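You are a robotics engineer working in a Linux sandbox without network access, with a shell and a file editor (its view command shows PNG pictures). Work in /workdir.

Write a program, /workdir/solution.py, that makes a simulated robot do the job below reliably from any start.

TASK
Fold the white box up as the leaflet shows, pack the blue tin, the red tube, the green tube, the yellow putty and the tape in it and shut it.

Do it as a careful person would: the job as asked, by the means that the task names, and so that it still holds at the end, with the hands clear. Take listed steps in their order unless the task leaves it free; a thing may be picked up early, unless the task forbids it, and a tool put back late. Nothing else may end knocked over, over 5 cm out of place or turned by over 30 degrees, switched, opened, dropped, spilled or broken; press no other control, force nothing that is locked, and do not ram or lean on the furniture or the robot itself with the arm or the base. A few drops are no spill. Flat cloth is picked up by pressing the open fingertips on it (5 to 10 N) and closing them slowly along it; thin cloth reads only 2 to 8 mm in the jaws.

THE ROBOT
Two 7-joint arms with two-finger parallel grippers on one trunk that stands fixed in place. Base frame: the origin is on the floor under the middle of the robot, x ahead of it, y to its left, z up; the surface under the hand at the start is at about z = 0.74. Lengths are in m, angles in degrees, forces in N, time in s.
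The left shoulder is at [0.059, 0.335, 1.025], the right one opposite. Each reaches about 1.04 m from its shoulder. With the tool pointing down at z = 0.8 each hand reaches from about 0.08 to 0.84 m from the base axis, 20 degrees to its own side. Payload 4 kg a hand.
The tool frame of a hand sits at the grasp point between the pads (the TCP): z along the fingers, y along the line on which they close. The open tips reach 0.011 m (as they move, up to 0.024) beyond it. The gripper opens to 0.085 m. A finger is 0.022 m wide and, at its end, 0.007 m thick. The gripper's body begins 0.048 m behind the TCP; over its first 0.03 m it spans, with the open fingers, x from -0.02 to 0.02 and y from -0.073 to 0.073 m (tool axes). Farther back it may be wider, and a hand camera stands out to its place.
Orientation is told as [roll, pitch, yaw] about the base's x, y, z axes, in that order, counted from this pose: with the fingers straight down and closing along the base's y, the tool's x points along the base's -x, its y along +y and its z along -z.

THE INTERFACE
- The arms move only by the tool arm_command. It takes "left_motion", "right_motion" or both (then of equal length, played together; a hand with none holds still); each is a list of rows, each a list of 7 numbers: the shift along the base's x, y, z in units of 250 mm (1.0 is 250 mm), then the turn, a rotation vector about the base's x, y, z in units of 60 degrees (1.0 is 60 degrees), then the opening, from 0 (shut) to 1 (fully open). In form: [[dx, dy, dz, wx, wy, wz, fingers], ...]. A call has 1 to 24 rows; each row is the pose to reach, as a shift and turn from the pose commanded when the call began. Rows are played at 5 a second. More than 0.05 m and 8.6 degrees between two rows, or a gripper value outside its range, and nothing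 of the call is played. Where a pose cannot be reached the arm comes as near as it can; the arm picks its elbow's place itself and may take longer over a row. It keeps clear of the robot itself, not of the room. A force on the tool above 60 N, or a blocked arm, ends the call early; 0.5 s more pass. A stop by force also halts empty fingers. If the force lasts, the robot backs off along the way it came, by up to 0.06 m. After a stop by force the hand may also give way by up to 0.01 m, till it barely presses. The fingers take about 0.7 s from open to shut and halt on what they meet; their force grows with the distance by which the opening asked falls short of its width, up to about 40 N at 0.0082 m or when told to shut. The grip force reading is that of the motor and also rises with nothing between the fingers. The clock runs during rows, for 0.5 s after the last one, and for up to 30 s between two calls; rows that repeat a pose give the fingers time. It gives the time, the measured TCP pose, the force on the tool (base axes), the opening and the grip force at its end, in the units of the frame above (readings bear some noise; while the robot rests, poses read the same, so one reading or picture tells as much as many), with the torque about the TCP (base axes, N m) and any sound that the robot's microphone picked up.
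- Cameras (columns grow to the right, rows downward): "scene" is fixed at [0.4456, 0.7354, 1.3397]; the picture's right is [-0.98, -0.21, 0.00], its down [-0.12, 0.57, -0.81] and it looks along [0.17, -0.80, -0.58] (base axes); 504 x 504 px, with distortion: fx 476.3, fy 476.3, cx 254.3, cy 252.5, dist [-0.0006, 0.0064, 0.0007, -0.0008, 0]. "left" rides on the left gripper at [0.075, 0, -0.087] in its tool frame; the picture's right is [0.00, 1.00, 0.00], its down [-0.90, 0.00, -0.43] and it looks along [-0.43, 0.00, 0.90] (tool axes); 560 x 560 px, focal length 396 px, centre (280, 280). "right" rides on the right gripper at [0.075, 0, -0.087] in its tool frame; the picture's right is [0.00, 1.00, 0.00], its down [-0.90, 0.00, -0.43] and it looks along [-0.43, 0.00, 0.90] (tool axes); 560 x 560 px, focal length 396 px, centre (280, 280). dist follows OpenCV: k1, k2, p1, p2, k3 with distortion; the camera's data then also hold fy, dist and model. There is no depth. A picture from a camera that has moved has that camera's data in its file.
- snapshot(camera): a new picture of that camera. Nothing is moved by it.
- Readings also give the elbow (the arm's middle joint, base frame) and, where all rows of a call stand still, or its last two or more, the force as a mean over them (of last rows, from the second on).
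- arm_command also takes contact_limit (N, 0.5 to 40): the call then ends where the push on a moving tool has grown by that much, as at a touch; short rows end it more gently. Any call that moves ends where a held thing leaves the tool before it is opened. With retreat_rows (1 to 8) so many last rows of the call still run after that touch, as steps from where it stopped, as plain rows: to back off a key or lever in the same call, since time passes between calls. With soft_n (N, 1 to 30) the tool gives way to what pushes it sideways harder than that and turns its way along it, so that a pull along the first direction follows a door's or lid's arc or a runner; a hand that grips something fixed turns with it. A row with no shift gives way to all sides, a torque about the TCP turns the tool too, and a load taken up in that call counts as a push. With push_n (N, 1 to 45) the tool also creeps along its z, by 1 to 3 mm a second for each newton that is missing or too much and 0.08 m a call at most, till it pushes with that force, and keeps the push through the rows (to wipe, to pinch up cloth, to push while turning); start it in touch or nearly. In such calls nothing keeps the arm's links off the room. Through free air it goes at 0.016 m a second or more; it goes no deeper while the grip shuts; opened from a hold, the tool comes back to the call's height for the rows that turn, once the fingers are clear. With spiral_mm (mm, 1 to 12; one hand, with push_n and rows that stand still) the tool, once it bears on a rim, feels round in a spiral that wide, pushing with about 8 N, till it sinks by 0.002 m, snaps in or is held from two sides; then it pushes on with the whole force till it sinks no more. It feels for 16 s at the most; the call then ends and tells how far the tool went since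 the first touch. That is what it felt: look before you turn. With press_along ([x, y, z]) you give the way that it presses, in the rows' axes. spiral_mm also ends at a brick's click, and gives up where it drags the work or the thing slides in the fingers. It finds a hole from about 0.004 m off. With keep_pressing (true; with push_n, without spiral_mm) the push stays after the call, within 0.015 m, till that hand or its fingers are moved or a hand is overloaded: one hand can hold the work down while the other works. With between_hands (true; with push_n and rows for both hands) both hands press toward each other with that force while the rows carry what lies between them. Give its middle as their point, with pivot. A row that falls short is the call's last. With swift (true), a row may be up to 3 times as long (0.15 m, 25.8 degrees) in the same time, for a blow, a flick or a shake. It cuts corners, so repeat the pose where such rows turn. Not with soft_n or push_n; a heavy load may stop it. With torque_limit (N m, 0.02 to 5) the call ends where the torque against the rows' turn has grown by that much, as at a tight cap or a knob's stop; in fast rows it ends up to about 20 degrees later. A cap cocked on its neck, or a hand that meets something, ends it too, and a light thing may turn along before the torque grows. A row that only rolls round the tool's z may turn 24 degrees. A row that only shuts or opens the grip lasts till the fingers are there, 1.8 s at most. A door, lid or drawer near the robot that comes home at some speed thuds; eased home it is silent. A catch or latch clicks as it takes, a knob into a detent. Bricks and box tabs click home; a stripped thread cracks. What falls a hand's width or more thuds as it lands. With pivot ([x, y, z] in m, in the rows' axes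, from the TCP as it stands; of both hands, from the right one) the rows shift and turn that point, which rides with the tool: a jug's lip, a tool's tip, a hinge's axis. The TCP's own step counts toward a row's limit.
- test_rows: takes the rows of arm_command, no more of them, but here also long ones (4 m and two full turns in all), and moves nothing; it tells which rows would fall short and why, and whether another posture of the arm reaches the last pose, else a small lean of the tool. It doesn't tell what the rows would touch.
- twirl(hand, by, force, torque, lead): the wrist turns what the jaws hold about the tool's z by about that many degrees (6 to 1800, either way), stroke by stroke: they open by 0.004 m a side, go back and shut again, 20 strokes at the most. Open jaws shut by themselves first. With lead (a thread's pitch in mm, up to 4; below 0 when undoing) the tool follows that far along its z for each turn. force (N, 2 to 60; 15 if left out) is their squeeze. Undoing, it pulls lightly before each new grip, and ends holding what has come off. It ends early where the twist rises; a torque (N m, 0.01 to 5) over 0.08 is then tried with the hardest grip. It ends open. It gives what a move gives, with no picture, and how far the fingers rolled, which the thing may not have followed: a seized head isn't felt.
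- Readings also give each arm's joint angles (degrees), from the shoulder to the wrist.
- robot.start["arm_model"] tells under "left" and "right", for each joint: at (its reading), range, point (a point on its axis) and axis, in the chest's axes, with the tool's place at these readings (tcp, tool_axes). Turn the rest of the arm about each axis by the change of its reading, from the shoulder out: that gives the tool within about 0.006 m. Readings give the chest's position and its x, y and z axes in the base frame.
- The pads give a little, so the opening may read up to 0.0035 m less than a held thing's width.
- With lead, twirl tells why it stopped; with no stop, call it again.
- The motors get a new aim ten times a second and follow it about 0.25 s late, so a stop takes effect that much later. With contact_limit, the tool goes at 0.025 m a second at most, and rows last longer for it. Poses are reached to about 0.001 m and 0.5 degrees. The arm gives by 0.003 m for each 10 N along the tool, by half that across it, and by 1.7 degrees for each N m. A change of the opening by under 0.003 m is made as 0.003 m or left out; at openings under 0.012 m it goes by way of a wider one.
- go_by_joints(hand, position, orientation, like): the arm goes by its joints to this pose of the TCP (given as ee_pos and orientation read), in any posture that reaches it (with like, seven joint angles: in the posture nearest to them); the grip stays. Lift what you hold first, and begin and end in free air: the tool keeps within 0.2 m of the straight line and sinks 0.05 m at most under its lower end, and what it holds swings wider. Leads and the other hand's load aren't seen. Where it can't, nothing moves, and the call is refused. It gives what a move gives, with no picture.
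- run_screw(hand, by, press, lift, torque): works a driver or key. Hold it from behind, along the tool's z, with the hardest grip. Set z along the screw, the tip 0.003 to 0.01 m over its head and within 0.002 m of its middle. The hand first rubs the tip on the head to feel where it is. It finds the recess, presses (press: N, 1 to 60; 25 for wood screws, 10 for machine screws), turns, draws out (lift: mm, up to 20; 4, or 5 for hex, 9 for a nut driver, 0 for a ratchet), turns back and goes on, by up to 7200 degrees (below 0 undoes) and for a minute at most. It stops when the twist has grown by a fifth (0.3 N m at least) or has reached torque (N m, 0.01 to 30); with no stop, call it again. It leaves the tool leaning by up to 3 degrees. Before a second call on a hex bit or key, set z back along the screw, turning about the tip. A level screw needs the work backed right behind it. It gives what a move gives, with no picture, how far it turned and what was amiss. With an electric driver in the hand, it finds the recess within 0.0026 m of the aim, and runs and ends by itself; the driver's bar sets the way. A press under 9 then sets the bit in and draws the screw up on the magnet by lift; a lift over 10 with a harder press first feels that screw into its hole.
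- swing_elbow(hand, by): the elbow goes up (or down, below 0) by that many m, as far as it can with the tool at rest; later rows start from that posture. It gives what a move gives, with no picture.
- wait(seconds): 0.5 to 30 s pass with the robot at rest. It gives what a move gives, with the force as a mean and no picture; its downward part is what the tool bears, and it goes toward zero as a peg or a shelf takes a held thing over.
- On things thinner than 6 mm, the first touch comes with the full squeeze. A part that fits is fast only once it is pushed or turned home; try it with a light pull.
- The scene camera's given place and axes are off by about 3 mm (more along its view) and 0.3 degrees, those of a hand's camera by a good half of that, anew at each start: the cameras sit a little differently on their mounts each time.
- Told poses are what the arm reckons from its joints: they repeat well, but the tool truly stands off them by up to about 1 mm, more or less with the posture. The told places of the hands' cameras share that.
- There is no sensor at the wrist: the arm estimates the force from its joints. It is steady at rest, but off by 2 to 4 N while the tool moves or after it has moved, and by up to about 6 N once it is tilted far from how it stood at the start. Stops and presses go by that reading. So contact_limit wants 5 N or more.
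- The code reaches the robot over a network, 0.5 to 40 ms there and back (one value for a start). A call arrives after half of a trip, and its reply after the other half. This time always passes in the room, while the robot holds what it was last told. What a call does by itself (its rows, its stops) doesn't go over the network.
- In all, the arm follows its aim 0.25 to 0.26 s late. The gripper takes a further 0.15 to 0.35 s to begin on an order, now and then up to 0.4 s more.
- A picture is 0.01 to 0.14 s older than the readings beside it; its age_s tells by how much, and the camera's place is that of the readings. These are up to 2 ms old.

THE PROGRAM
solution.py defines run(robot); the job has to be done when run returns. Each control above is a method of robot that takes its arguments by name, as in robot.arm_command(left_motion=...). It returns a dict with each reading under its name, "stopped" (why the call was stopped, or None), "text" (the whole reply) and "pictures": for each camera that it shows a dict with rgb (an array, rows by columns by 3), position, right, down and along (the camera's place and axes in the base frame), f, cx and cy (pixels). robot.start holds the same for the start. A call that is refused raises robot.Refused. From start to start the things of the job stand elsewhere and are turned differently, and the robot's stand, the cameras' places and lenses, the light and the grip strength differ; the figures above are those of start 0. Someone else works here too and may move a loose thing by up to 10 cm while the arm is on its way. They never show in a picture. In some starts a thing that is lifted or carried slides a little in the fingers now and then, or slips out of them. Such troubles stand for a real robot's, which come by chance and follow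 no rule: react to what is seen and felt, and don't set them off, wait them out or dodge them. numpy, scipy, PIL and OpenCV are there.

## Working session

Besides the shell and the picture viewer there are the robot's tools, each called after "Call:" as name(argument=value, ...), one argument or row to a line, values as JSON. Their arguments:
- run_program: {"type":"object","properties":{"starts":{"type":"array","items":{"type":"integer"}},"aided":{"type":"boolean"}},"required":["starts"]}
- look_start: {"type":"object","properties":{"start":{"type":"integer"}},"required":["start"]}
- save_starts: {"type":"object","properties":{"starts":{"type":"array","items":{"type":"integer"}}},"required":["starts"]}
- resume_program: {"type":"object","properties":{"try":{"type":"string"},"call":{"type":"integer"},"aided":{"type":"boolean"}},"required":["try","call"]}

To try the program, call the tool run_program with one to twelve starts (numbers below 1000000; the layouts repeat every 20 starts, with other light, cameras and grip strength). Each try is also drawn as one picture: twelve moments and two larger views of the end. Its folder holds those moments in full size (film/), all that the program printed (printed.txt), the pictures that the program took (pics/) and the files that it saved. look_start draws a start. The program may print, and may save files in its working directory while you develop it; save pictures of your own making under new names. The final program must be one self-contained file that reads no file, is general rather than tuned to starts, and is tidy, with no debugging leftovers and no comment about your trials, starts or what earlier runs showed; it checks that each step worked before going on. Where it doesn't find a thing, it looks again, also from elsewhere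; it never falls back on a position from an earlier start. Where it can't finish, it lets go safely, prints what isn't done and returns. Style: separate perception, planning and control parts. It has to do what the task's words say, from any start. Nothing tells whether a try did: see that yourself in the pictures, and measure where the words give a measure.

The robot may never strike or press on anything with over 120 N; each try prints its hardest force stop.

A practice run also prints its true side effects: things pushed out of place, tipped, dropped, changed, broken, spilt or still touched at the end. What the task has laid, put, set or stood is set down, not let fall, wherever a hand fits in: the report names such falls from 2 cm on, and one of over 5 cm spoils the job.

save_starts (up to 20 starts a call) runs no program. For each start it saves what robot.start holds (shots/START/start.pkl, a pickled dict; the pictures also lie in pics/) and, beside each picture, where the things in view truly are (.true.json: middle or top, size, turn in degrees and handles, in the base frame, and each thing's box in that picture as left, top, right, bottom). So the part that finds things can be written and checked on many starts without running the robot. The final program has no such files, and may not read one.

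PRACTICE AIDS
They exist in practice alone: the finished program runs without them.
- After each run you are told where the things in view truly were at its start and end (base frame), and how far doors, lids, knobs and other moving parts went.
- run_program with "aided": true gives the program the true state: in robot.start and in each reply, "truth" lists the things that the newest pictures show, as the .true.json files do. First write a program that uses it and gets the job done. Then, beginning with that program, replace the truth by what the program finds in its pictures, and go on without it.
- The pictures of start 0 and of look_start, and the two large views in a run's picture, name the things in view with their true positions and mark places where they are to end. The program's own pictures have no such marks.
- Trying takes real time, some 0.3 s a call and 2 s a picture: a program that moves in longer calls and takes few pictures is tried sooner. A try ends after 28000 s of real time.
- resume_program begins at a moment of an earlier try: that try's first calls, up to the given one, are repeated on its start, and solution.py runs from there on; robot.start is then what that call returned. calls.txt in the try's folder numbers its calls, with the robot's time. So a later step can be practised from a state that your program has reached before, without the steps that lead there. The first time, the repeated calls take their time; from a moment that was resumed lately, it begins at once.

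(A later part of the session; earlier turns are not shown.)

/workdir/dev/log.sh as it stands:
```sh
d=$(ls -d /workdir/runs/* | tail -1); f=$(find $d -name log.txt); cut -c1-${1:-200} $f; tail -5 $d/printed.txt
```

View /workdir/tmp/m.png

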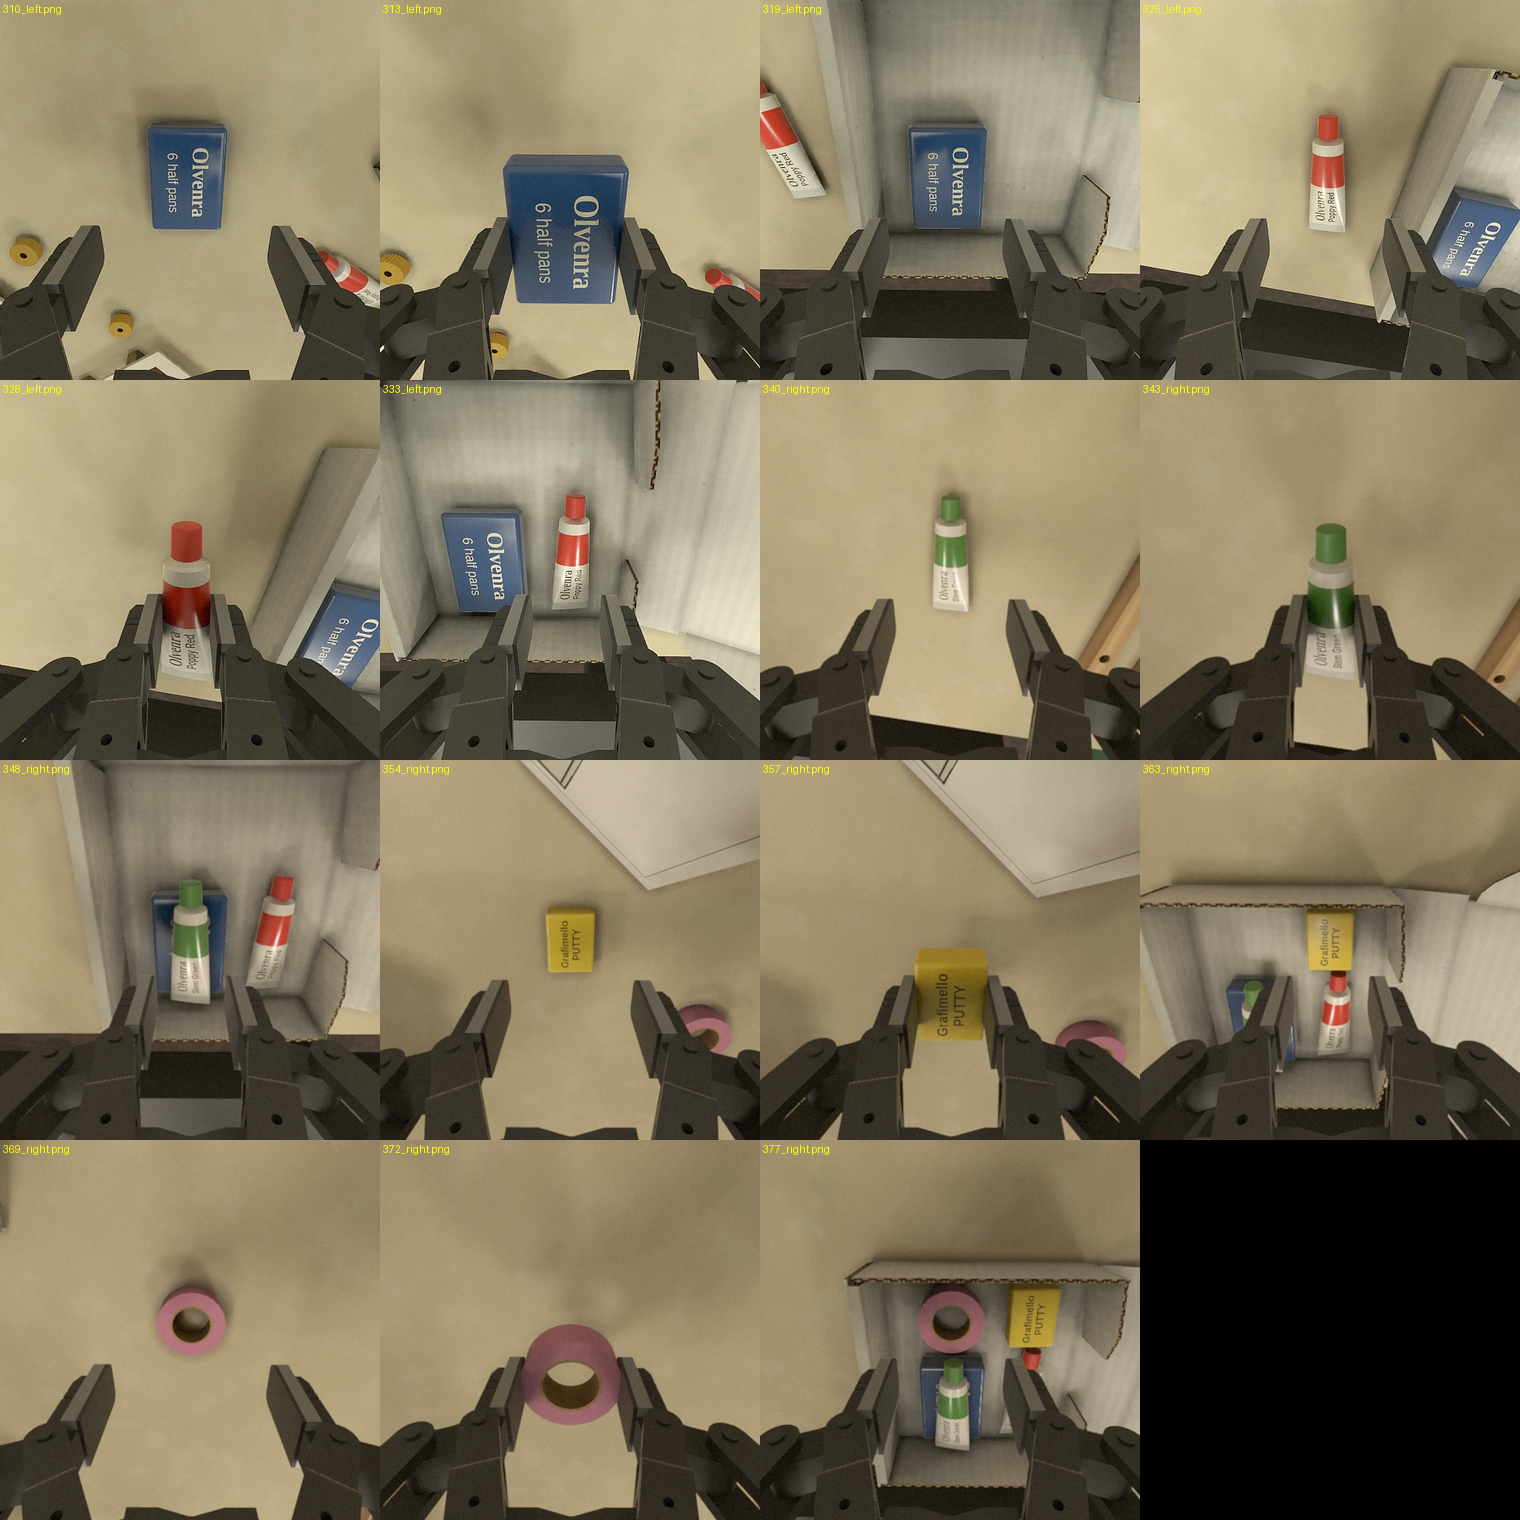

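Call:
resume_program(
  try="031_start9",
  call=229,
  aided=true,
)

```text
start 9: the program ran to its end; ended at 745 s after 127 calls; force stops 0; side effects: kit box lid is still touched; picture: runs/032_start9/film.png
truly, at the start (base frame, m): white box middle [0.435, 0.039, 0.741], turned -179.0 degrees; blue tin middle [0.528, 0.34, 0.749], turned 142.0 degrees; white box inside top [0.435, 0.037, 0.742], turned -179.0 degrees; red tube middle [0.368, 0.287, 0.748], turned 13.0 degrees; green tube middle [0.438, -0.324, 0.748], turned 13.0 degrees; yellow putty middle [0.602, -0.139, 0.748], turned 39.0 degrees; tape middle [0.603, -0.275, 0.749], turned 103.0 degrees; white box left lid wing middle [0.535, -0.158, 0.741], turned to 0.0 degrees (shut 90.0, open 0.0); white box lid middle [0.439, -0.157, 0.741], turned to 0.0 degrees (shut 90.0, open 0.0); white box lid flap middle [0.441, -0.248, 0.741], turned to 0.0 degrees (shut 90.0, open 0.0); white box left back ear middle [0.542, -0.059, 0.741], turned to 0.0 degrees (shut 90.0, open 0.0); white box inner wall middle [0.432, 0.192, 0.741], turned to -0.0 degrees (shut 90.0, open 0.0); white box back wall middle [0.437, -0.061, 0.741], turned to -0.0 degrees (shut 90.0, open 0.0); white box left front ear middle [0.539, 0.142, 0.741], turned to -0.0 degrees (shut 90.0, open 0.0); white box wall top middle [0.433, 0.166, 0.741], turned to -0.0 degrees (shut 90.0, open 0.0); white box front wall middle [0.433, 0.139, 0.741], turned to -0.0 degrees (shut 90.0, open 0.0)
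truly, at the end (base frame, m): white box middle [0.372, 0.144, 0.741], turned 180.0 degrees; blue tin middle [0.344, 0.164, 0.751], turned -180.0 degrees; white box inside top [0.372, 0.142, 0.742], turned 180.0 degrees; red tube middle [0.348, 0.103, 0.75], turned -2.0 degrees; green tube middle [0.348, 0.162, 0.768], turned 0.0 degrees; yellow putty middle [0.419, 0.108, 0.751], turned 2.0 degrees; tape middle [0.416, 0.166, 0.751], turned 104.0 degrees; white box lid middle [0.372, 0.114, 0.836], turned to 57.4 degrees (shut 90.0, open 0.0); white box lid flap middle [0.372, 0.187, 0.889], turned to 24.4 degrees (shut 90.0, open 0.0); white box right lid wing middle [0.294, 0.129, 0.824], turned to 87.8 degrees (shut 90.0, open 0.0); white box left lid wing middle [0.45, 0.129, 0.824], turned to 86.2 degrees (shut 90.0, open 0.0); white box wall top middle [0.372, 0.217, 0.79], turned to 87.7 degrees (shut 90.0, open 0.0); white box front wall middle [0.372, 0.22, 0.766], turned to 89.4 degrees (shut 90.0, open 0.0); white box back wall middle [0.372, 0.064, 0.765], turned to 81.3 degrees (shut 90.0, open 0.0); white box left back ear middle [0.427, 0.071, 0.766], turned to 89.0 degrees (shut 90.0, open 0.0); white box right back ear middle [0.317, 0.071, 0.766], turned to 89.0 degrees (shut 90.0, open 0.0)
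truly, parts that move: white box left lid wing turns from 90 (shut) to 0 (open) degrees: 0 at the start, 0 to 143.1 on the way, 86.2 at the end; white box lid turns from 90 (shut) to 0 (open) degrees: 0 at the start, -0.1 to 89.7 on the way, 57.4 at the end; white box lid flap turns from 90 (shut) to 0 (open) degrees: 0 at the start, 0 to 103.1 on the way, 24.4 at the end; white box left back ear turns from 90 (shut) to 0 (open) degrees: 0 at the start, 0 to 90 on the way, 89 at the end; white box inner wall turns from 90 (shut) to 0 (open) degrees: -0 at the start, -0 to 91.5 on the way, 91.5 at the end; white box back wall turns from 90 (shut) to 0 (open) degrees: -0 at the start, -0 to 90.5 on the way, 81.3 at the end; white box left front ear turns from 90 (shut) to 0 (open) degrees: -0 at the start, -0 to 89.6 on the way, 89.6 at the end; white box wall top turns from 90 (shut) to 0 (open) degrees: -0 at the start, -0 to 90.4 on the way, 87.7 at the end
```

```bash
cd /workdir && dev/log.sh 300 | sed 's/FRONT=89 TOP=88 INNER=91 //; s/NS=89 NFE=90 //; s/FS=89 FFE=90 //'
```

```text
begin          L[ 1 10 75] F[-1 1 -0] R[ 3 271 131] F[ 2 -2 0] BACK=28 LID=9 FLAP=22 NS=89 NBE=84 FBE=84 box 371.3 155.8 180.4/0 t=491
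== fold_lid_flaps call 0
pressed        L[ -2 127 3] F[ 3 -2 20] R[ 1 259 132] F[ 1 -1 -0] BACK=26 LID=6 FLAP=22 NS=89 NBE=84 FBE=83 FW=22 box 371.0 144.0 180.0/31 t=498
near wing      L[ -2 127 3] F[ 2 -1 20] R[ 60 198 18] F[3 2 2] BACK=26 LID=6 FLAP=22 NS=89 NBE=84 NW=147 FBE=83 FW=22 box 371.0 144.0 180.0/31 t=507
  rest         L[ -1 127 3] F[ 2 -1 21] R[101 199 75] F[ 2 2 -1] BACK=26 LID=6 FLAP=22 NS=89 NBE=84 NW=88 FBE=83 FW=22 box 372.0 144.0 180.0/31 t=527
far wing       L[ -1 127 3] F[ 2 -1 20] R[-63 212 22] F[-0 -2 2] BACK=26 LID=6 FLAP=22 NS=89 NBE=84 NW=88 FBE=83 FW=143 box 372.0 144.0 180.0/31 t=537
  rest         L[ -1 127 3] F[ 2 -1 20] R[-102 213 75] F[ 1 0 -1] BACK=26 LID=6 FLAP=22 NS=89 NBE=84 NW=88 FBE=83 FW=85 box 372.0 144.0 180.0/31 t=557
flap           L[ -1 128 3] F[ 2 -0 19] R[ -1 230 40] F[ 1 4 -1] BACK=26 LID=6 FLAP=103 NS=89 NBE=84 NW=88 FBE=83 FW=85 box 372.0 145.0 180.0/30 t=564
rest           L[ 1 89 69] F[-0 0 -1] R[ 0 340 74] F[ 1 -1 -1] BACK=24 LID=7 FLAP=52 NS=89 NBE=84 NW=88 FBE=82 FW=85 box 372.0 155.6 180.3/0 t=572
== look call 26
== pack call 26
blue tin width 50.0 38.0
blue tin       L[ 29 -19 6] F[-2 0 4] R[ -7 406 149] F[1 1 0] BACK=24 LID=7 FLAP=52 NS=89 NBE=84 NW=88 FBE=82 FW=85 box 372.2 155.8 180.2/0 t=592
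red tube width 24.299999999999997 35.9
red tube       L[24 36 8] F[-0 -0 7] R[ -7 406 149] F[ 1 0 -1] BACK=24 LID=7 FLAP=52 NS=89 NBE=84 NW=88 FBE=82 FW=85 box 372.2 155.8 180.2/0 t=612
green tube width 24.299999999999997 37.8
green tube     L[ -9 -244 150] F[-1 0 -1] R[ 25 -19 24] F[-0 1 2] BACK=24 LID=7 FLAP=52 NS=89 NBE=84 NW=88 FBE=82 FW=85 box 372.2 155.8 180.2/0 t=635
yellow putty width 32.099999999999994 37.9
yellow putty   L[ -9 -244 150] F[-2 0 -2] R[-46 34 7] F[-0 -1 4] BACK=24 LID=7 FLAP=52 NS=89 NBE=84 NW=88 FBE=82 FW=85 box 372.2 155.8 180.2/0 t=655
tape width 44.8 36.3
tape           L[ -9 -244 150] F[-2 1 0] R[-43 -21 5] F[-0 1 3] BACK=24 LID=7 FLAP=52 NS=89 NBE=84 NW=88 FBE=82 FW=85 box 372.2 155.8 180.2/0 t=678
== look call 96
== shut_lid call 96
stop           L[ 0 -86 30] F[ 1 -0 0] R[ 1 249 5] F[1 0 0] BACK=24 LID=7 FLAP=52 NS=89 NBE=84 NW=88 FBE=82 FW=85 box 372.3 156.3 180.2/0 t=690
lid 50 0       L[ -0 -86 30] F[1 0 0] R[ 0 196 121] F[ 2 2 -2] BACK=24 LID=13 FLAP=52 NS=89 NBE=84 NW=88 FBE=82 FW=85 box 372.3 156.8 180.2/0 t=694
lid 90 0       L[ 0 -85 30] F[1 0 0] R[ -0 83 155] F[ 1 1 -1] BACK=24 LID=19 FLAP=52 NS=89 NBE=84 NW=88 FBE=82 FW=85 box 372.2 156.9 180.1/0 t=698
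lid 90 15      L[ 0 -85 30] F[2 0 1] R[ -0 58 137] F[2 1 0] BACK=24 LID=21 FLAP=52 NS=89 NBE=84 NW=88 FBE=82 FW=85 box 372.2 156.9 180.1/0 t=699
lid 90 32      L[ -0 -86 30] F[1 0 1] R[ -0 42 110] F[1 1 1] BACK=90 LID=31 FLAP=52 NS=89 NBE=84 NW=88 FBE=82 FW=85 box 372.3 156.3 180.3/0 t=701
lid 90 45      L[ -0 -86 30] F[1 0 1] R[-0 35 93] F[1 0 2] BACK=90 LID=44 FLAP=52 NS=89 NBE=84 NW=88 FBE=82 FW=85 box 372.1 156.6 180.2/0 t=702
lid 90 58      L[ -0 -86 30] F[ 1 -1 1] R[-0 26 83] F[2 1 2] BACK=90 LID=56 FLAP=52 NS=89 NBE=84 NW=88 FBE=82 FW=87 box 372.3 156.7 180.3/0 t=704
ready          L[ 1 -130 93] F[ 1 0 -0] R[-0 22 71] F[1 1 1] BACK=90 LID=68 FLAP=52 NS=89 NBE=90 NW=88 FBE=90 FW=87 box 372.3 157.0 180.3/0 t=707
flap           L[ -0 -79 73] F[-0 -1 1] R[-0 10 71] F[ 2 0 -1] BACK=86 LID=78 FLAP=62 NS=89 NBE=90 NW=88 FBE=90 FW=87 box 372.0 144.3 180.2/0 t=712
in 74          L[ 0 -82 66] F[ 1 -0 0] R[ 0 8 68] F[3 0 1] BACK=87 LID=81 FLAP=60 NS=89 NBE=90 NW=88 FBE=90 FW=87 box 372.0 144.1 180.2/0 t=713
in 78          L[ 0 -83 57] F[ 0 -1 1] R[-0 7 64] F[2 1 1] BACK=87 LID=84 FLAP=60 NS=89 NBE=90 NW=88 FBE=90 FW=88 box 372.0 144.2 180.2/0 t=714
in 80          L[ 0 -84 56] F[-1 0 1] R[-1 7 61] F[ 2 -0 2] BACK=87 LID=85 FLAP=53 NS=89 NBE=90 NW=88 FBE=90 FW=88 box 372.0 144.2 180.2/0 t=716
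flap free      L[ -0 -119 61] F[ 1 1 -1] R[-1 7 61] F[2 0 1] BACK=87 LID=85 FLAP=53 NS=89 NBE=90 NW=88 FBE=90 FW=88 box 372.0 144.2 180.2/0 t=718
shut 86        L[ 0 -119 61] F[ 0 2 -1] R[-1 6 58] F[ 1 -1 2] BACK=88 LID=87 FLAP=46 NS=89 NBE=90 NW=88 FBE=89 FW=88 box 372.0 143.9 180.0/0 t=719
shut 92        L[ 0 -119 61] F[ 1 2 -1] R[-1 4 55] F[ 2 -0 6] BACK=89 LID=88 FLAP=30 NS=89 NBE=90 NW=88 FBE=90 FW=88 box 372.0 144.0 180.0/0 t=720
shut 96        L[ 0 -119 61] F[ 1 1 -1] R[-1 4 54] F[ 2 -1 10] BACK=89 LID=89 FLAP=20 NS=89 NBE=90 NW=88 FBE=90 FW=88 box 372.0 143.9 180.0/0 t=721
shut 100       L[ 0 -119 61] F[ 1 2 -1] R[-0 4 52] F[ 2 1 15] BACK=89 LID=90 FLAP=4 NS=89 NBE=90 NW=88 FBE=90 FW=88 box 372.0 144.0 180.0/0 t=722
rest           L[ 0 -119 120] F[ 0 2 -1] R[ 0 6 120] F[ 2 -0 -2] BACK=81 LID=57 FLAP=24 NS=89 NBE=90 NW=88 FBE=90 FW=86 box 372.0 144.0 180.0/0 t=724
rest           L[ 0 -119 120] F[-0 2 -1] R[ -0 6 119] F[ 2 -0 -2] BACK=81 LID=57 FLAP=24 NS=89 NBE=90 NW=88 FBE=90 FW=86 box 372.0 144.0 180.0/0 t=744
== end call 123
```

```bash
cd /workdir && cat src/00_head.py src/10_geometry.py src/30_planning.py
```

```text
"""Fold the white box, pack five things in it and shut it."""
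import re
from typing import NamedTuple

import cv2
import numpy as np
from scipy.spatial.transform import Rotation


# ======================================================================================
# Geometry.  Lengths are in mm and angles in degrees; z is the height over the table.
# ======================================================================================

TABLE_Z = 740.0
CARD = 1.5
HANDS = ('left', 'right')
UP = np.array([0.0, 0.0, 1.0])
FULL_OPENING = 85.0
TIP_REACH = 24.0


def unit(vector):
    vector = np.asarray(vector, float)
    return vector / np.linalg.norm(vector)


def turn(axis, angle):
    return Rotation.from_rotvec(unit(axis) * np.radians(angle)).as_matrix()


def heading(angle):
    return np.array([np.cos(np.radians(angle)), np.sin(np.radians(angle))])


def wrapped(angle, period=360.0):
    return (angle + period / 2) % period - period / 2


class Pose(NamedTuple):
    """A hand: the place of its shut fingertips, its yaw, the way its body leans, its opening."""
    x: float
    y: float
    z: float
    yaw: float = 0.0
    lean_x: float = 0.0
    lean_y: float = 0.0
    opening: float = 0.0

    @property
    def tip(self):
        return np.array(self[:3])

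    @property
    def axes(self):
        lean = Rotation.from_rotvec([-self.lean_y, self.lean_x, 0.0], degrees=True).as_matrix()
        return lean @ turn(UP, self.yaw) @ np.diag([-1.0, 1.0, -1.0])

    def at(self, tip):
        return Pose(*tip, *self[3:])

    def shifted(self, shift):
        return self.at(self.tip + shift)

    def raised(self, z):
        return self._replace(z=z)

    def opened(self, opening):
        return self._replace(opening=opening)


def tip_setback(opening):
    """How far the fingertips draw back as the jaws open."""
    return 56.9 - np.sqrt(57.15 ** 2 - (opening / 2 - 5.7) ** 2)


def finger_points(pose):
    """Points on the edges of both fingers, measured from the pose's tip."""
    section = [(0.0, s) for s in range(0, 40, 2)] + [(4.5, 0.0)] + [(11.5, s) for s in range(6, 40, 2)]
    local = [(x, side * (pose.opening / 2 + y), -s - tip_setback(pose.opening))
             for y, s in section for x in (-11.0, 11.0) for side in (-1, 1)]
    return np.array(local) @ pose.axes.T


class Panel(NamedTuple):
    """A stiff piece of the blank, in the flat blank's own frame (u across, v toward the lid)."""
    parent: str
    hinge: tuple
    outward: tuple
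    outline: list


def _strip(v0, v1, half0, half1=None):
    half1 = half1 or half0
    return [(-half0, v0), (half0, v0), (half1, v1), (-half1, v1)]


def _panels():
    panels = {
        'base': Panel('', (0, 0), (0, 0), _strip(-75.7, 75.8, 81.2)),
        'front wall': Panel('base', (0, -75.7), (0, -1), _strip(-75.7, -124.1, 82.0)),
        'wall top': Panel('front wall', (0, -124.1), (0, -1), _strip(-124.1, -130.0, 80.0)),
        'inner wall': Panel('wall top', (0, -130.0), (0, -1), _strip(-130.0, -178.0, 78.5, 76.0)),
        'back wall': Panel('base', (0, 75.8), (0, 1), _strip(75.8, 124.3, 82.0)),
        'lid': Panel('back wall', (0, 124.3), (0, 1), _strip(124.3, 266.6, 77.1)),
        'flap': Panel('lid', (0, 266.6), (0, 1), _strip(266.6, 307.0, 71.0, 61.0)),
    }
    for name, s in (('near', 1), ('far', -1)):
        def sided(points):
            return [(s * u, v) for u, v in points]
        panels[name + ' side'] = Panel('base', (s * 81.2, 0), (s, 0), sided(
            [(81.2, -72.7), (130, -72.7), (130, 72.7), (81.2, 72.7)]))
        panels[name + ' front ear'] = Panel(name + ' side', (s * 106, -72.7), (0, -1), sided(
            [(83.5, -72.7), (128, -72.7), (128, -113.7), (118, -132.7), (83.5, -132.7)]))
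        panels[name + ' back ear'] = Panel(name + ' side', (s * 106, 72.7), (0, 1), sided(
            [(83.5, 72.7), (128, 72.7), (128, 108), (118, 127), (83.5, 127)]))
        panels[name + ' wing'] = Panel('lid', (s * 77.1, 195), (s, 0), sided(
            [(77.1, 130), (89, 134), (102, 146), (112, 161), (118, 174), (118, 244), (77.1, 259.5)]))
    return panels


PANELS = _panels()


class Box:
    """Where the box lies and how far each of its creases is folded."""

    def __init__(self, x, y, yaw, folds=None):
        self.x, self.y, self.yaw = x, y, yaw
        self.folds = {name: 0.0 for name in PANELS if name != 'base'} | (folds or {})

    def folded(self, folds):
        return Box(self.x, self.y, self.yaw, self.folds | folds)

    def frame(self, name='base'):
        """Rotation and shift that take a panel's flat (u, v, 0) to its place in the room."""
        if name == 'base':
            return turn(UP, self.yaw), np.array([self.x, self.y, CARD / 2])
        panel = PANELS[name]
        rotation, shift = self.frame(panel.parent)
        hinge = np.array([*panel.hinge, 0.0])
        fold = turn(np.cross([*panel.outward, 0.0], UP), self.folds[name])
        return rotation @ fold, shift + rotation @ (hinge - fold @ hinge)

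    def point(self, u, v, name='base'):
        rotation, shift = self.frame(name)
        return rotation @ [u, v, 0.0] + shift

    def outline(self, name):
        rotation, shift = self.frame(name)
        return np.array(PANELS[name].outline) @ rotation[:, :2].T + shift

    def way(self, u, v):
        return turn(UP, self.yaw) @ [u, v, 0.0]

    def local(self, point):
        return turn(UP, -self.yaw) @ (np.asarray(point) - [self.x, self.y, 0.0])

    def pose(self, u, v, z, yaw=0.0, lean=(0.0, 0.0), opening=0.0):
        """A hand's pose in the box's frame; at yaw 0 the jaws close along v."""
        x, y, _ = self.point(u, v)
        return Pose(x, y, z, yaw + wrapped(self.yaw - 180), *self.way(*lean)[:2], opening)
# ======================================================================================
# Planning
# ======================================================================================

def fold_path(box, name, place, hand, depth, first, last, floor=1.5, end=None, scoop=False):
    """Poses in which the fingers push a panel round its crease, from one angle to another.

    place is a point (u, v) on the crease, and end the outermost panel that goes along.  The
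    fingers' leading corner runs depth inside the free edge; while that edge is low they
    rise from the floor with it.  With scoop, the pad of the outer finger does the pushing.
    """
    panel = PANELS[name]
    rotation, _ = box.frame(panel.parent)
    hinge, outward, onward = box.point(*place, panel.parent), rotation @ [*panel.outward, 0.0], rotation @ UP
    plane = np.array([outward, onward])
    edge = max((box.outline(end or name) - hinge) @ plane.T, key=np.linalg.norm)
    length = np.linalg.norm(edge)
    points = finger_points(hand)
    if scoop:
        points = points[points @ hand.axes[:, 1] * (hand.axes[:, 1] @ outward) > 0]
    tips = points[points @ hand.axes[:, 2] > -tip_setback(hand.opening) - 0.1]
    lying = onward[2] > 0.5
    corner = (tips[np.argmin(tips @ outward)] if lying else tips.mean(axis=0)) @ plane.T @ plane
    poses = []
    for angle in steps(first, last, 350 / length):
        cos, sin = heading(angle)
        along, ahead = outward * cos + onward * sin, onward * cos - outward * sin
        on_panel = (points - corner) @ along <= depth - 2
        lead = ((points - corner) @ ahead)[on_panel].max() + CARD / 2
        tip = hinge + along * (length - depth) - ahead * lead - corner
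        risen = 0.7 * max(length * sin - edge[1], 0.0) if lying and floor > 0 and angle < 60 else 0.0
        low = floor + risen - tip[2] - points[:, 2].min()
        poses.append(hand.at(tip + hand.axes[:, 2] * max(low, 0.0) / hand.axes[2, 2]))
    return poses


def outside(box, name, pose, margin=6.0):
    """The pose moved away from the panel, so that the fingers can sink past its edge."""
    panel = PANELS[name]
    rotation, _ = box.frame(panel.parent)
    away = rotation @ [*panel.outward, 0.0]
    if name.endswith('ear'):
        away = -rotation @ UP
    away = unit(away * [1, 1, 0])
    overlap = (box.outline(name) @ away).max() - ((finger_points(pose) + pose.tip) @ away).min()
    return pose.shifted(away * max(overlap + margin, 0.0))


def tip_path(box, name, grip, hand, angles):
    """Poses in which a leaning finger lifts the near side's edge (at v = grip) round a flap's crease."""
    panel = PANELS[name]
    hinge = box.point(*panel.hinge)
    axis = np.cross(UP, box.way(*panel.outward))
    edge = box.point(130.0, grip)
    poses = []
    for angle in angles:
        tilt = turn(axis, angle)
        touch = hinge + tilt @ (edge - hinge)
        inward = hand.axes[:, 0] * -np.sign(hand.axes[:, 0] @ box.way(1, 0))
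        poses.append(hand.at(touch - inward * 11.0 + hand.axes[:, 2] * 20.0))
    return poses


def pad_at(pose, side, point):
    """The pose moved so that the pad's tip of the finger on that side is at the point."""
    across = pose.axes[:, 1] * np.sign(pose.axes[:, 1] @ side)
    return pose.at(point - across * pose.opening / 2 + pose.axes[:, 2] * tip_setback(pose.opening))


def inner_wall_point(box, front, bend, depth, u=0.0):
    """A point on the inner wall's outer face, with the front wall up and the rest bent over."""
    top = np.interp(bend, (20, 45, 95, 155, 180), (2, 10, 18, 20, 50))
    box = box.folded({'front wall': front, 'wall top': top, 'inner wall': bend - top})
    return box.point(u, -178 + depth, 'inner wall') - box.frame('inner wall')[0] @ UP * CARD / 2


def roll_path(box, stations, depth):
    """The outer finger rolls the front wall's top over.  Stations: front, bend, lean, opening."""
    return [pad_at(box.pose(0, 0, 0, 180, (0, lean), opening), box.way(0, -1),
                   inner_wall_point(box, front, bend, depth))
            for front, bend, lean, opening in between(stations)]


def tuck_path(box, stations, depth):
    """The outer finger backs the front wall while the other one presses the inner wall down."""
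    poses = []
    for front, bend, lean in between(stations):
        pose = box.pose(0, 0, 0, 180, (-22, lean))
        point = inner_wall_point(box, front, bend, depth, -42)
        inward = pose.axes[:, 1] * np.sign(pose.axes[:, 1] @ box.way(0, 1))
        wall = [box.folded({'front wall': front}).point(-42, v, 'front wall') for v in (-95, -124)]
        opening = max((point - spot) @ inward for spot in wall) + CARD / 2
        poses.append(pad_at(pose.opened(opening), inward, point))
    return poses


def against(box, name, u, v, hand):
    """The hand's pose with its fingers against the panel's outer face, their tips over (u, v)."""
    rotation, _ = box.frame(name)
    along, inward = rotation @ [*PANELS[name].outward, 0.0], rotation @ UP
    spot = box.point(u, v, name)
    points = finger_points(hand)
    on_panel = points @ along <= ((box.outline(name) - spot) @ along).max()
    return hand.at(spot - inward * ((points[on_panel] @ inward).max() + CARD / 2))


def between(stations, size=8.0):
    """The rows of a table with rows put in between, so that no value jumps by more than size."""
    rows = [np.array(stations[0], float)]
    for station in stations[1:]:
        count = int(np.ceil(np.abs(station - rows[-1]).max() / size))
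        rows += list(np.linspace(rows[-1], station, count + 1)[1:])
    return rows


def steps(first, last, size=8.0):
    return np.linspace(first, last, int(np.ceil(abs(last - first) / size)) + 1)
```

```bash
cd /workdir && cat src/40_control.py dev/harness.py dev/build.sh dev/e2.py
```

```text
# ======================================================================================
# Control
# ======================================================================================

FAST, STEADY, SLOW = 40.0, 12.0, 5.0
ARM_STIFFNESS = 2.7


class Trouble(Exception):
    """A step did not work."""


class Arms:
    """Moves the hands.  With mirror set, left and right are swapped for all callers."""

    def __init__(self, robot):
        self.robot = robot
        self.reply = robot.start
        self.flip = np.ones(3)
        self.heard = ''
        self.carrying = False
        self.aim = {hand: self.measured(hand) for hand in HANDS}

    def mirror(self):
        self.flip = self.flip * [1, -1, 1]
        self.aim = {hand: Pose(p.x, -p.y, p.z, -p.yaw, p.lean_x, -p.lean_y, p.opening)
                    for hand, p in zip(HANDS, (self.aim['right'], self.aim['left']))}

    def _real(self, hand):
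        return hand if self.flip[1] > 0 else HANDS[1 - HANDS.index(hand)]

    def _reading(self, hand, name):
        return np.array(self.reply[f'{self._real(hand)}_{name}'])

    def force(self, hand):
        return self._reading(hand, 'contact_force') * self.flip

    def width(self, hand):
        return float(self._reading(hand, 'width')) * 1000

    def measured(self, hand):
        spin = Rotation.from_euler('xyz', self._reading(hand, 'orientation'), degrees=True).as_matrix()
        spin = spin * np.outer(self.flip, self.flip)
        back = spin[:, 2]
        lean = back[:2] / max(np.hypot(*back[:2]), 1e-9) * np.degrees(np.arccos(min(back[2], 1.0)))
        level = Rotation.from_rotvec([lean[1], -lean[0], 0.0], degrees=True).as_matrix() @ spin
        middle = 125 if hand == 'left' else -125
        yaw = middle + wrapped(np.degrees(np.arctan2(level[1, 0], level[0, 0])) - middle)
        tip = self._reading(hand, 'ee_pos') * self.flip * 1000 - UP * TABLE_Z - back * TIP_REACH
        return Pose(*tip, yaw, *lean, min(self.width(hand), FULL_OPENING))

    def _row(self, hand, pose):
        start = self.aim[hand]
        shift = pose.tip - start.tip - (pose.axes - start.axes)[:, 2] * TIP_REACH
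        spin = Rotation.from_matrix(pose.axes @ start.axes.T).as_rotvec(degrees=True)
        return [float(value) for value in (*shift * self.flip / 250, *spin * self.flip * self.flip[1] / 60,
                                           np.clip(pose.opening / FULL_OPENING, 0, 1))]

    def _rows(self, paths, speed):
        """Cuts the hands' paths into rows that are played together."""
        rows, now = [], dict(self.aim)
        for k in range(max(map(len, paths.values()))):
            goal = {hand: path[min(k, len(path) - 1)] for hand, path in paths.items()}
            steps = {hand: np.subtract(goal[hand], now[hand]) for hand in goal}
            count = max(max(np.linalg.norm(s[:3]) / speed, np.linalg.norm(s[3:6]) / min(8.0, speed / 2), 1)
                        for s in steps.values())
            count = int(np.ceil(count - 1e-6))
            rows += [{hand: Pose(*(now[hand] + steps[hand] * i / count)) for hand in goal}
                     for i in range(1, count + 1)]
            now.update(goal)
        return rows

    def move(self, speed=FAST, **paths):
        """Takes the named hands through their poses, at so many mm a row."""
        paths = {hand: [path] if isinstance(path, Pose) else path for hand, path in paths.items()}
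        rows = self._rows(paths, speed)
        while rows:
            count = int(np.ceil(len(rows) / np.ceil(len(rows) / 24)))
            resting = dict(self.aim)
            halted = self._play(rows[:count])
            if halted is None:
                rows = rows[count:]
            else:
                rest = [resting | row for row in rows[halted:]]
                rows = self._rows({hand: [row[hand] for row in rest] for hand in HANDS}, speed)

    def _play(self, rows):
        """One call.  Gives the row to go on from if card merely slid off the fingers."""
        motions = {self._real(hand) + '_motion': [self._row(hand, row[hand]) for row in rows]
                   for hand in rows[0]}
        self.reply = self.robot.arm_command(**motions)
        self.heard += self.reply['text']
        self.aim.update(rows[-1])
        why = self.reply['stopped']
        if why or 'out of reach' in self.reply['text']:
            for hand in HANDS if why else rows[0]:
                self.aim[hand] = self.measured(hand).opened(self.aim[hand].opening)
            row = re.search(r'row (\d+).*held thing left', why or '')
            if row and not self.carrying:
                return min(int(row.group(1)), len(rows)) - 1
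            raise Trouble(why or 'a pose is out of reach')
        return None

    def jaws(self, hand, opening):
        self.move(**{hand: [self.aim[hand].opened(opening)] * 3})

    def raise_elbow(self, hand):
        self.reply = self.robot.swing_elbow(hand=self._real(hand), by=0.15)

    def wait(self, seconds):
        self.reply = self.robot.wait(seconds=seconds)

    def press(self, hand, pose, force, surface=CARD):
        """Sets the fingertips on the surface under the pose and pushes with about that force."""
        touch = pose.raised(surface - finger_points(pose)[:, 2].min())
        self.move(STEADY, **{hand: touch.shifted(UP * 4)})
        free = self.force(hand)[2]
        self.move(3.0, **{hand: touch.shifted(-UP * force / ARM_STIFFNESS)})
        missing = force - (self.force(hand)[2] - free)
        if abs(missing) > 0.25 * force:
            self.move(3.0, **{hand: self.aim[hand].shifted(-UP * np.clip(missing / ARM_STIFFNESS, -5, 5))})


# ---------------- dev harness
import time as _time
from scipy.spatial import cKDTree
from scipy.optimize import least_squares as _lsq
np.set_printoptions(precision=1, suppress=True, linewidth=200)
_log = open('log.txt', 'w')
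def print(*a, **k):
    _log.write(' '.join(str(x) for x in a) + '\n'); _log.flush()
TRUTH = {}
def _boxpts(x0, x1, y0, y1, s0, s1, d=8):
    g = np.array(np.meshgrid(*[np.linspace(a, b, int(np.ceil((b - a) / d)) + 1) for a, b in ((x0, x1), (y0, y1), (s0, s1))])).reshape(3, -1).T
    on = np.isin(g[:, 0], (x0, x1)) | np.isin(g[:, 1], (y0, y1)) | np.isin(g[:, 2], (s0, s1))
    return g[on]
def _cyl(r, s0, s1): return np.array([(r * np.cos(a), r * np.sin(a), s) for a in np.linspace(0, 6.28, 32) for s in np.arange(s0, s1, 10.)])
_BODY = np.vstack([_cyl(40, 72, 160), _cyl(46, 160, 385), _boxpts(40, 97, -25, 25, 98, 128), _boxpts(-65, 0, -30, 30, 110, 160), _boxpts(0, 85, -45, 45, 166, 215)])
def hand_points(p):
    w = p.opening; sb = tip_setback(w); pts = [_BODY]
    for s, y, x in [(6 + sb, 11.5 + w / 2, 11), (20 + sb, 11.5 + w / 2, 11), (36 + sb, 14 + w / 2, 11), (50 + sb / 2, 33 + w * .45, 14), (62, 41 + w * .37, 20), (75, 49 + w * .28, 20), (88, 56 + w * .2, 20), (100, 63 + w * .1, 20), (112, 60, 20)]:
        pts.append(np.array([(a * x, b * y, s) for a in (-1, 0, 1) for b in (-1, 1, -.8, .8)]))
    P = np.vstack(pts) * [1, 1, -1]
    return P @ p.axes.T + p.tip
def hand_gap(a, b): return cKDTree(hand_points(a)).query(hand_points(b))[0].min()
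_play0 = Arms._play
def _play(self, rows):
    gaps = [hand_gap(*[r.get(h, self.aim[h]) for h in HANDS]) for r in rows]
    if min(gaps) < 14: print('   ~~ hand gap %.0f at row %d/%d' % (min(gaps), np.argmin(gaps), len(rows)), {h: np.array(p) for h, p in rows[int(np.argmin(gaps))].items()})
    try: return _play0(self, rows)
    finally:
        CALLS[0] += 1
        note(self.reply)
        JLOG.append(({h: [tuple(r[h]) for r in rows] for h in rows[0]}, {h: self._reading(h, 'joint angles') for h in HANDS})); _pickle.dump(JLOG, open('jlog.pkl', 'wb'))
        extra = [l for l in self.reply['text'].split('\n') if not l.startswith(('clock', 'left_', 'right_', 'chest', 'left joints allow', 'right joints allow', 'truth'))]
        if extra: print('   !!', ' / '.join(extra)[:400])
Arms._play = _play
CALLS = [0]; JLOG = []
import pickle as _pickle
def note(r):
    for t in r.get('truth', []) or []: TRUTH[t['name']] = t
def _tname(n, flip):
    a, b = ('right', 'left') if flip > 0 else ('left', 'right')
    n = n.replace('near', a).replace('far', b).replace(' wing', ' lid wing')
    return 'white box ' + {'flap': 'lid flap'}.get(n, n)
def true_box(arms):
    f = arms.flip; t = TRUTH['white box']
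    folds = {n: TRUTH[_tname(n, f[1])]['now'] for n in PANELS if _tname(n, f[1]) in TRUTH}
    c = np.array(t['centre']) * f * 1000
    yaw = t['yaw'] if f[1] > 0 else 180 - t['yaw']
    b = Box(c[0], c[1], yaw % 360, folds)
    if t['tilt'] < 1:
        def res(q):
            bb = Box(*q, folds); out = [q[0] - c[0], q[1] - c[1]]
            for n in folds:
                tt = TRUTH[_tname(n, f[1])]; P = PANELS[n]
                d = np.array(tt['pivot']) * f * 1000 - UP * TABLE_Z - bb.point(*P.hinge, P.parent)
                if 'ear' in n or 'wing' in n:
                    ax = np.array(tt['axis']) * f; d = d - ax * (d @ ax)
                out += list(d[:2])
            return out
        b = Box(*_lsq(res, [b.x, b.y, b.yaw], loss='soft_l1').x, folds)
    b.tilt = t['tilt']
    return b
def snap(arms, cam):
    r = arms.robot.snapshot(camera=cam if cam == 'scene' else arms._real(cam)); note(r); CALLS[0] += 1
def _abbr(n): return {'front wall': 'FRONT', 'back wall': 'BACK', 'wall top': 'TOP', 'inner wall': 'INNER'}.get(n) or (''.join(w[0] for w in n.split()).upper() if ' ' in n else n.upper())
def show(arms, tag=''):
    b = true_box(arms)
    print('%-14s' % tag, ' '.join('%s%s F%s' % (h[0].upper(), b.local(arms.measured(h).tip).round(), (turn(UP, -b.yaw) @ arms.force(h)).round()) for h in HANDS).replace('. ', ' ').replace('.]', ']').replace('  ', ' ').replace('  ', ' '),
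          ' '.join('%s=%.0f' % (_abbr(n), a) for n, a in b.folds.items() if abs(a) > 0.9), 'box %.1f %.1f %.1f/%g' % (b.x, b.y, b.yaw, b.tilt), 't=%.0f' % arms.reply['clock'])
    return b
def begin(robot):
    note(robot.start); arms = Arms(robot)
    for h in HANDS:
        if arms.aim[h].opening < 2.5: arms.aim[h] = arms.aim[h].opened(0.0)
    JLOG.append(({}, {h: arms._reading(h, 'joint angles') for h in HANDS}))
    return arms
def aided_job(robot, edge=250.8):
    Job.look = lambda self, *a, **k: setattr(self, 'box', true_box(self.arms))
    Job.find = lambda self, n: (TRUTH[n]['centre'][0] * 1000, TRUTH[n]['centre'][1] * 1000, 0 if n == 'tape' else TRUTH[n]['yaw'])
    job = Job(begin(robot)); job.edge = edge; job.look(); show(job.arms, 'begin')
    return job
def stages(job, names):
    for n in names.split():
        print('==', n, 'call', CALLS[0])
        try: getattr(job, n)()
        except Trouble as e: print('TROUBLE', e); show(job.arms); break
    print('== end call', CALLS[0])
def panel_points(box, names=None, d=5.0):
    out = []
    for n in names or PANELS:
        o = np.array(PANELS[n].outline, np.float32); lo, hi = o.min(0), o.max(0)
        g = [(x, y) for x in np.linspace(lo[0], hi[0], int((hi[0] - lo[0]) / d) + 2) for y in np.linspace(lo[1], hi[1], int((hi[1] - lo[1]) / d) + 2) if cv2.pointPolygonTest(o, (float(x), float(y)), True) > -0.1]
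        R, s = box.frame(n); out.append(np.array(g) @ R[:, :2].T + s)
    return np.vstack(out)
def body_gap(pose, box, names=None):
    P = hand_points(pose); P = P[(pose.tip - P) @ pose.axes[:, 2] > 42]
    return cKDTree(panel_points(box, names)).query(P)[0].min()
#!/bin/bash
cd /workdir; cat src/[0-5]*.py dev/harness.py $1 > solution.py; python3 -c "import ast;ast.parse(open('solution.py').read())"
def run(robot):
    job = aided_job(robot)
    stages(job, 'fold_lid_flaps look pack look shut_lid')
    snap(job.arms, 'scene')
```

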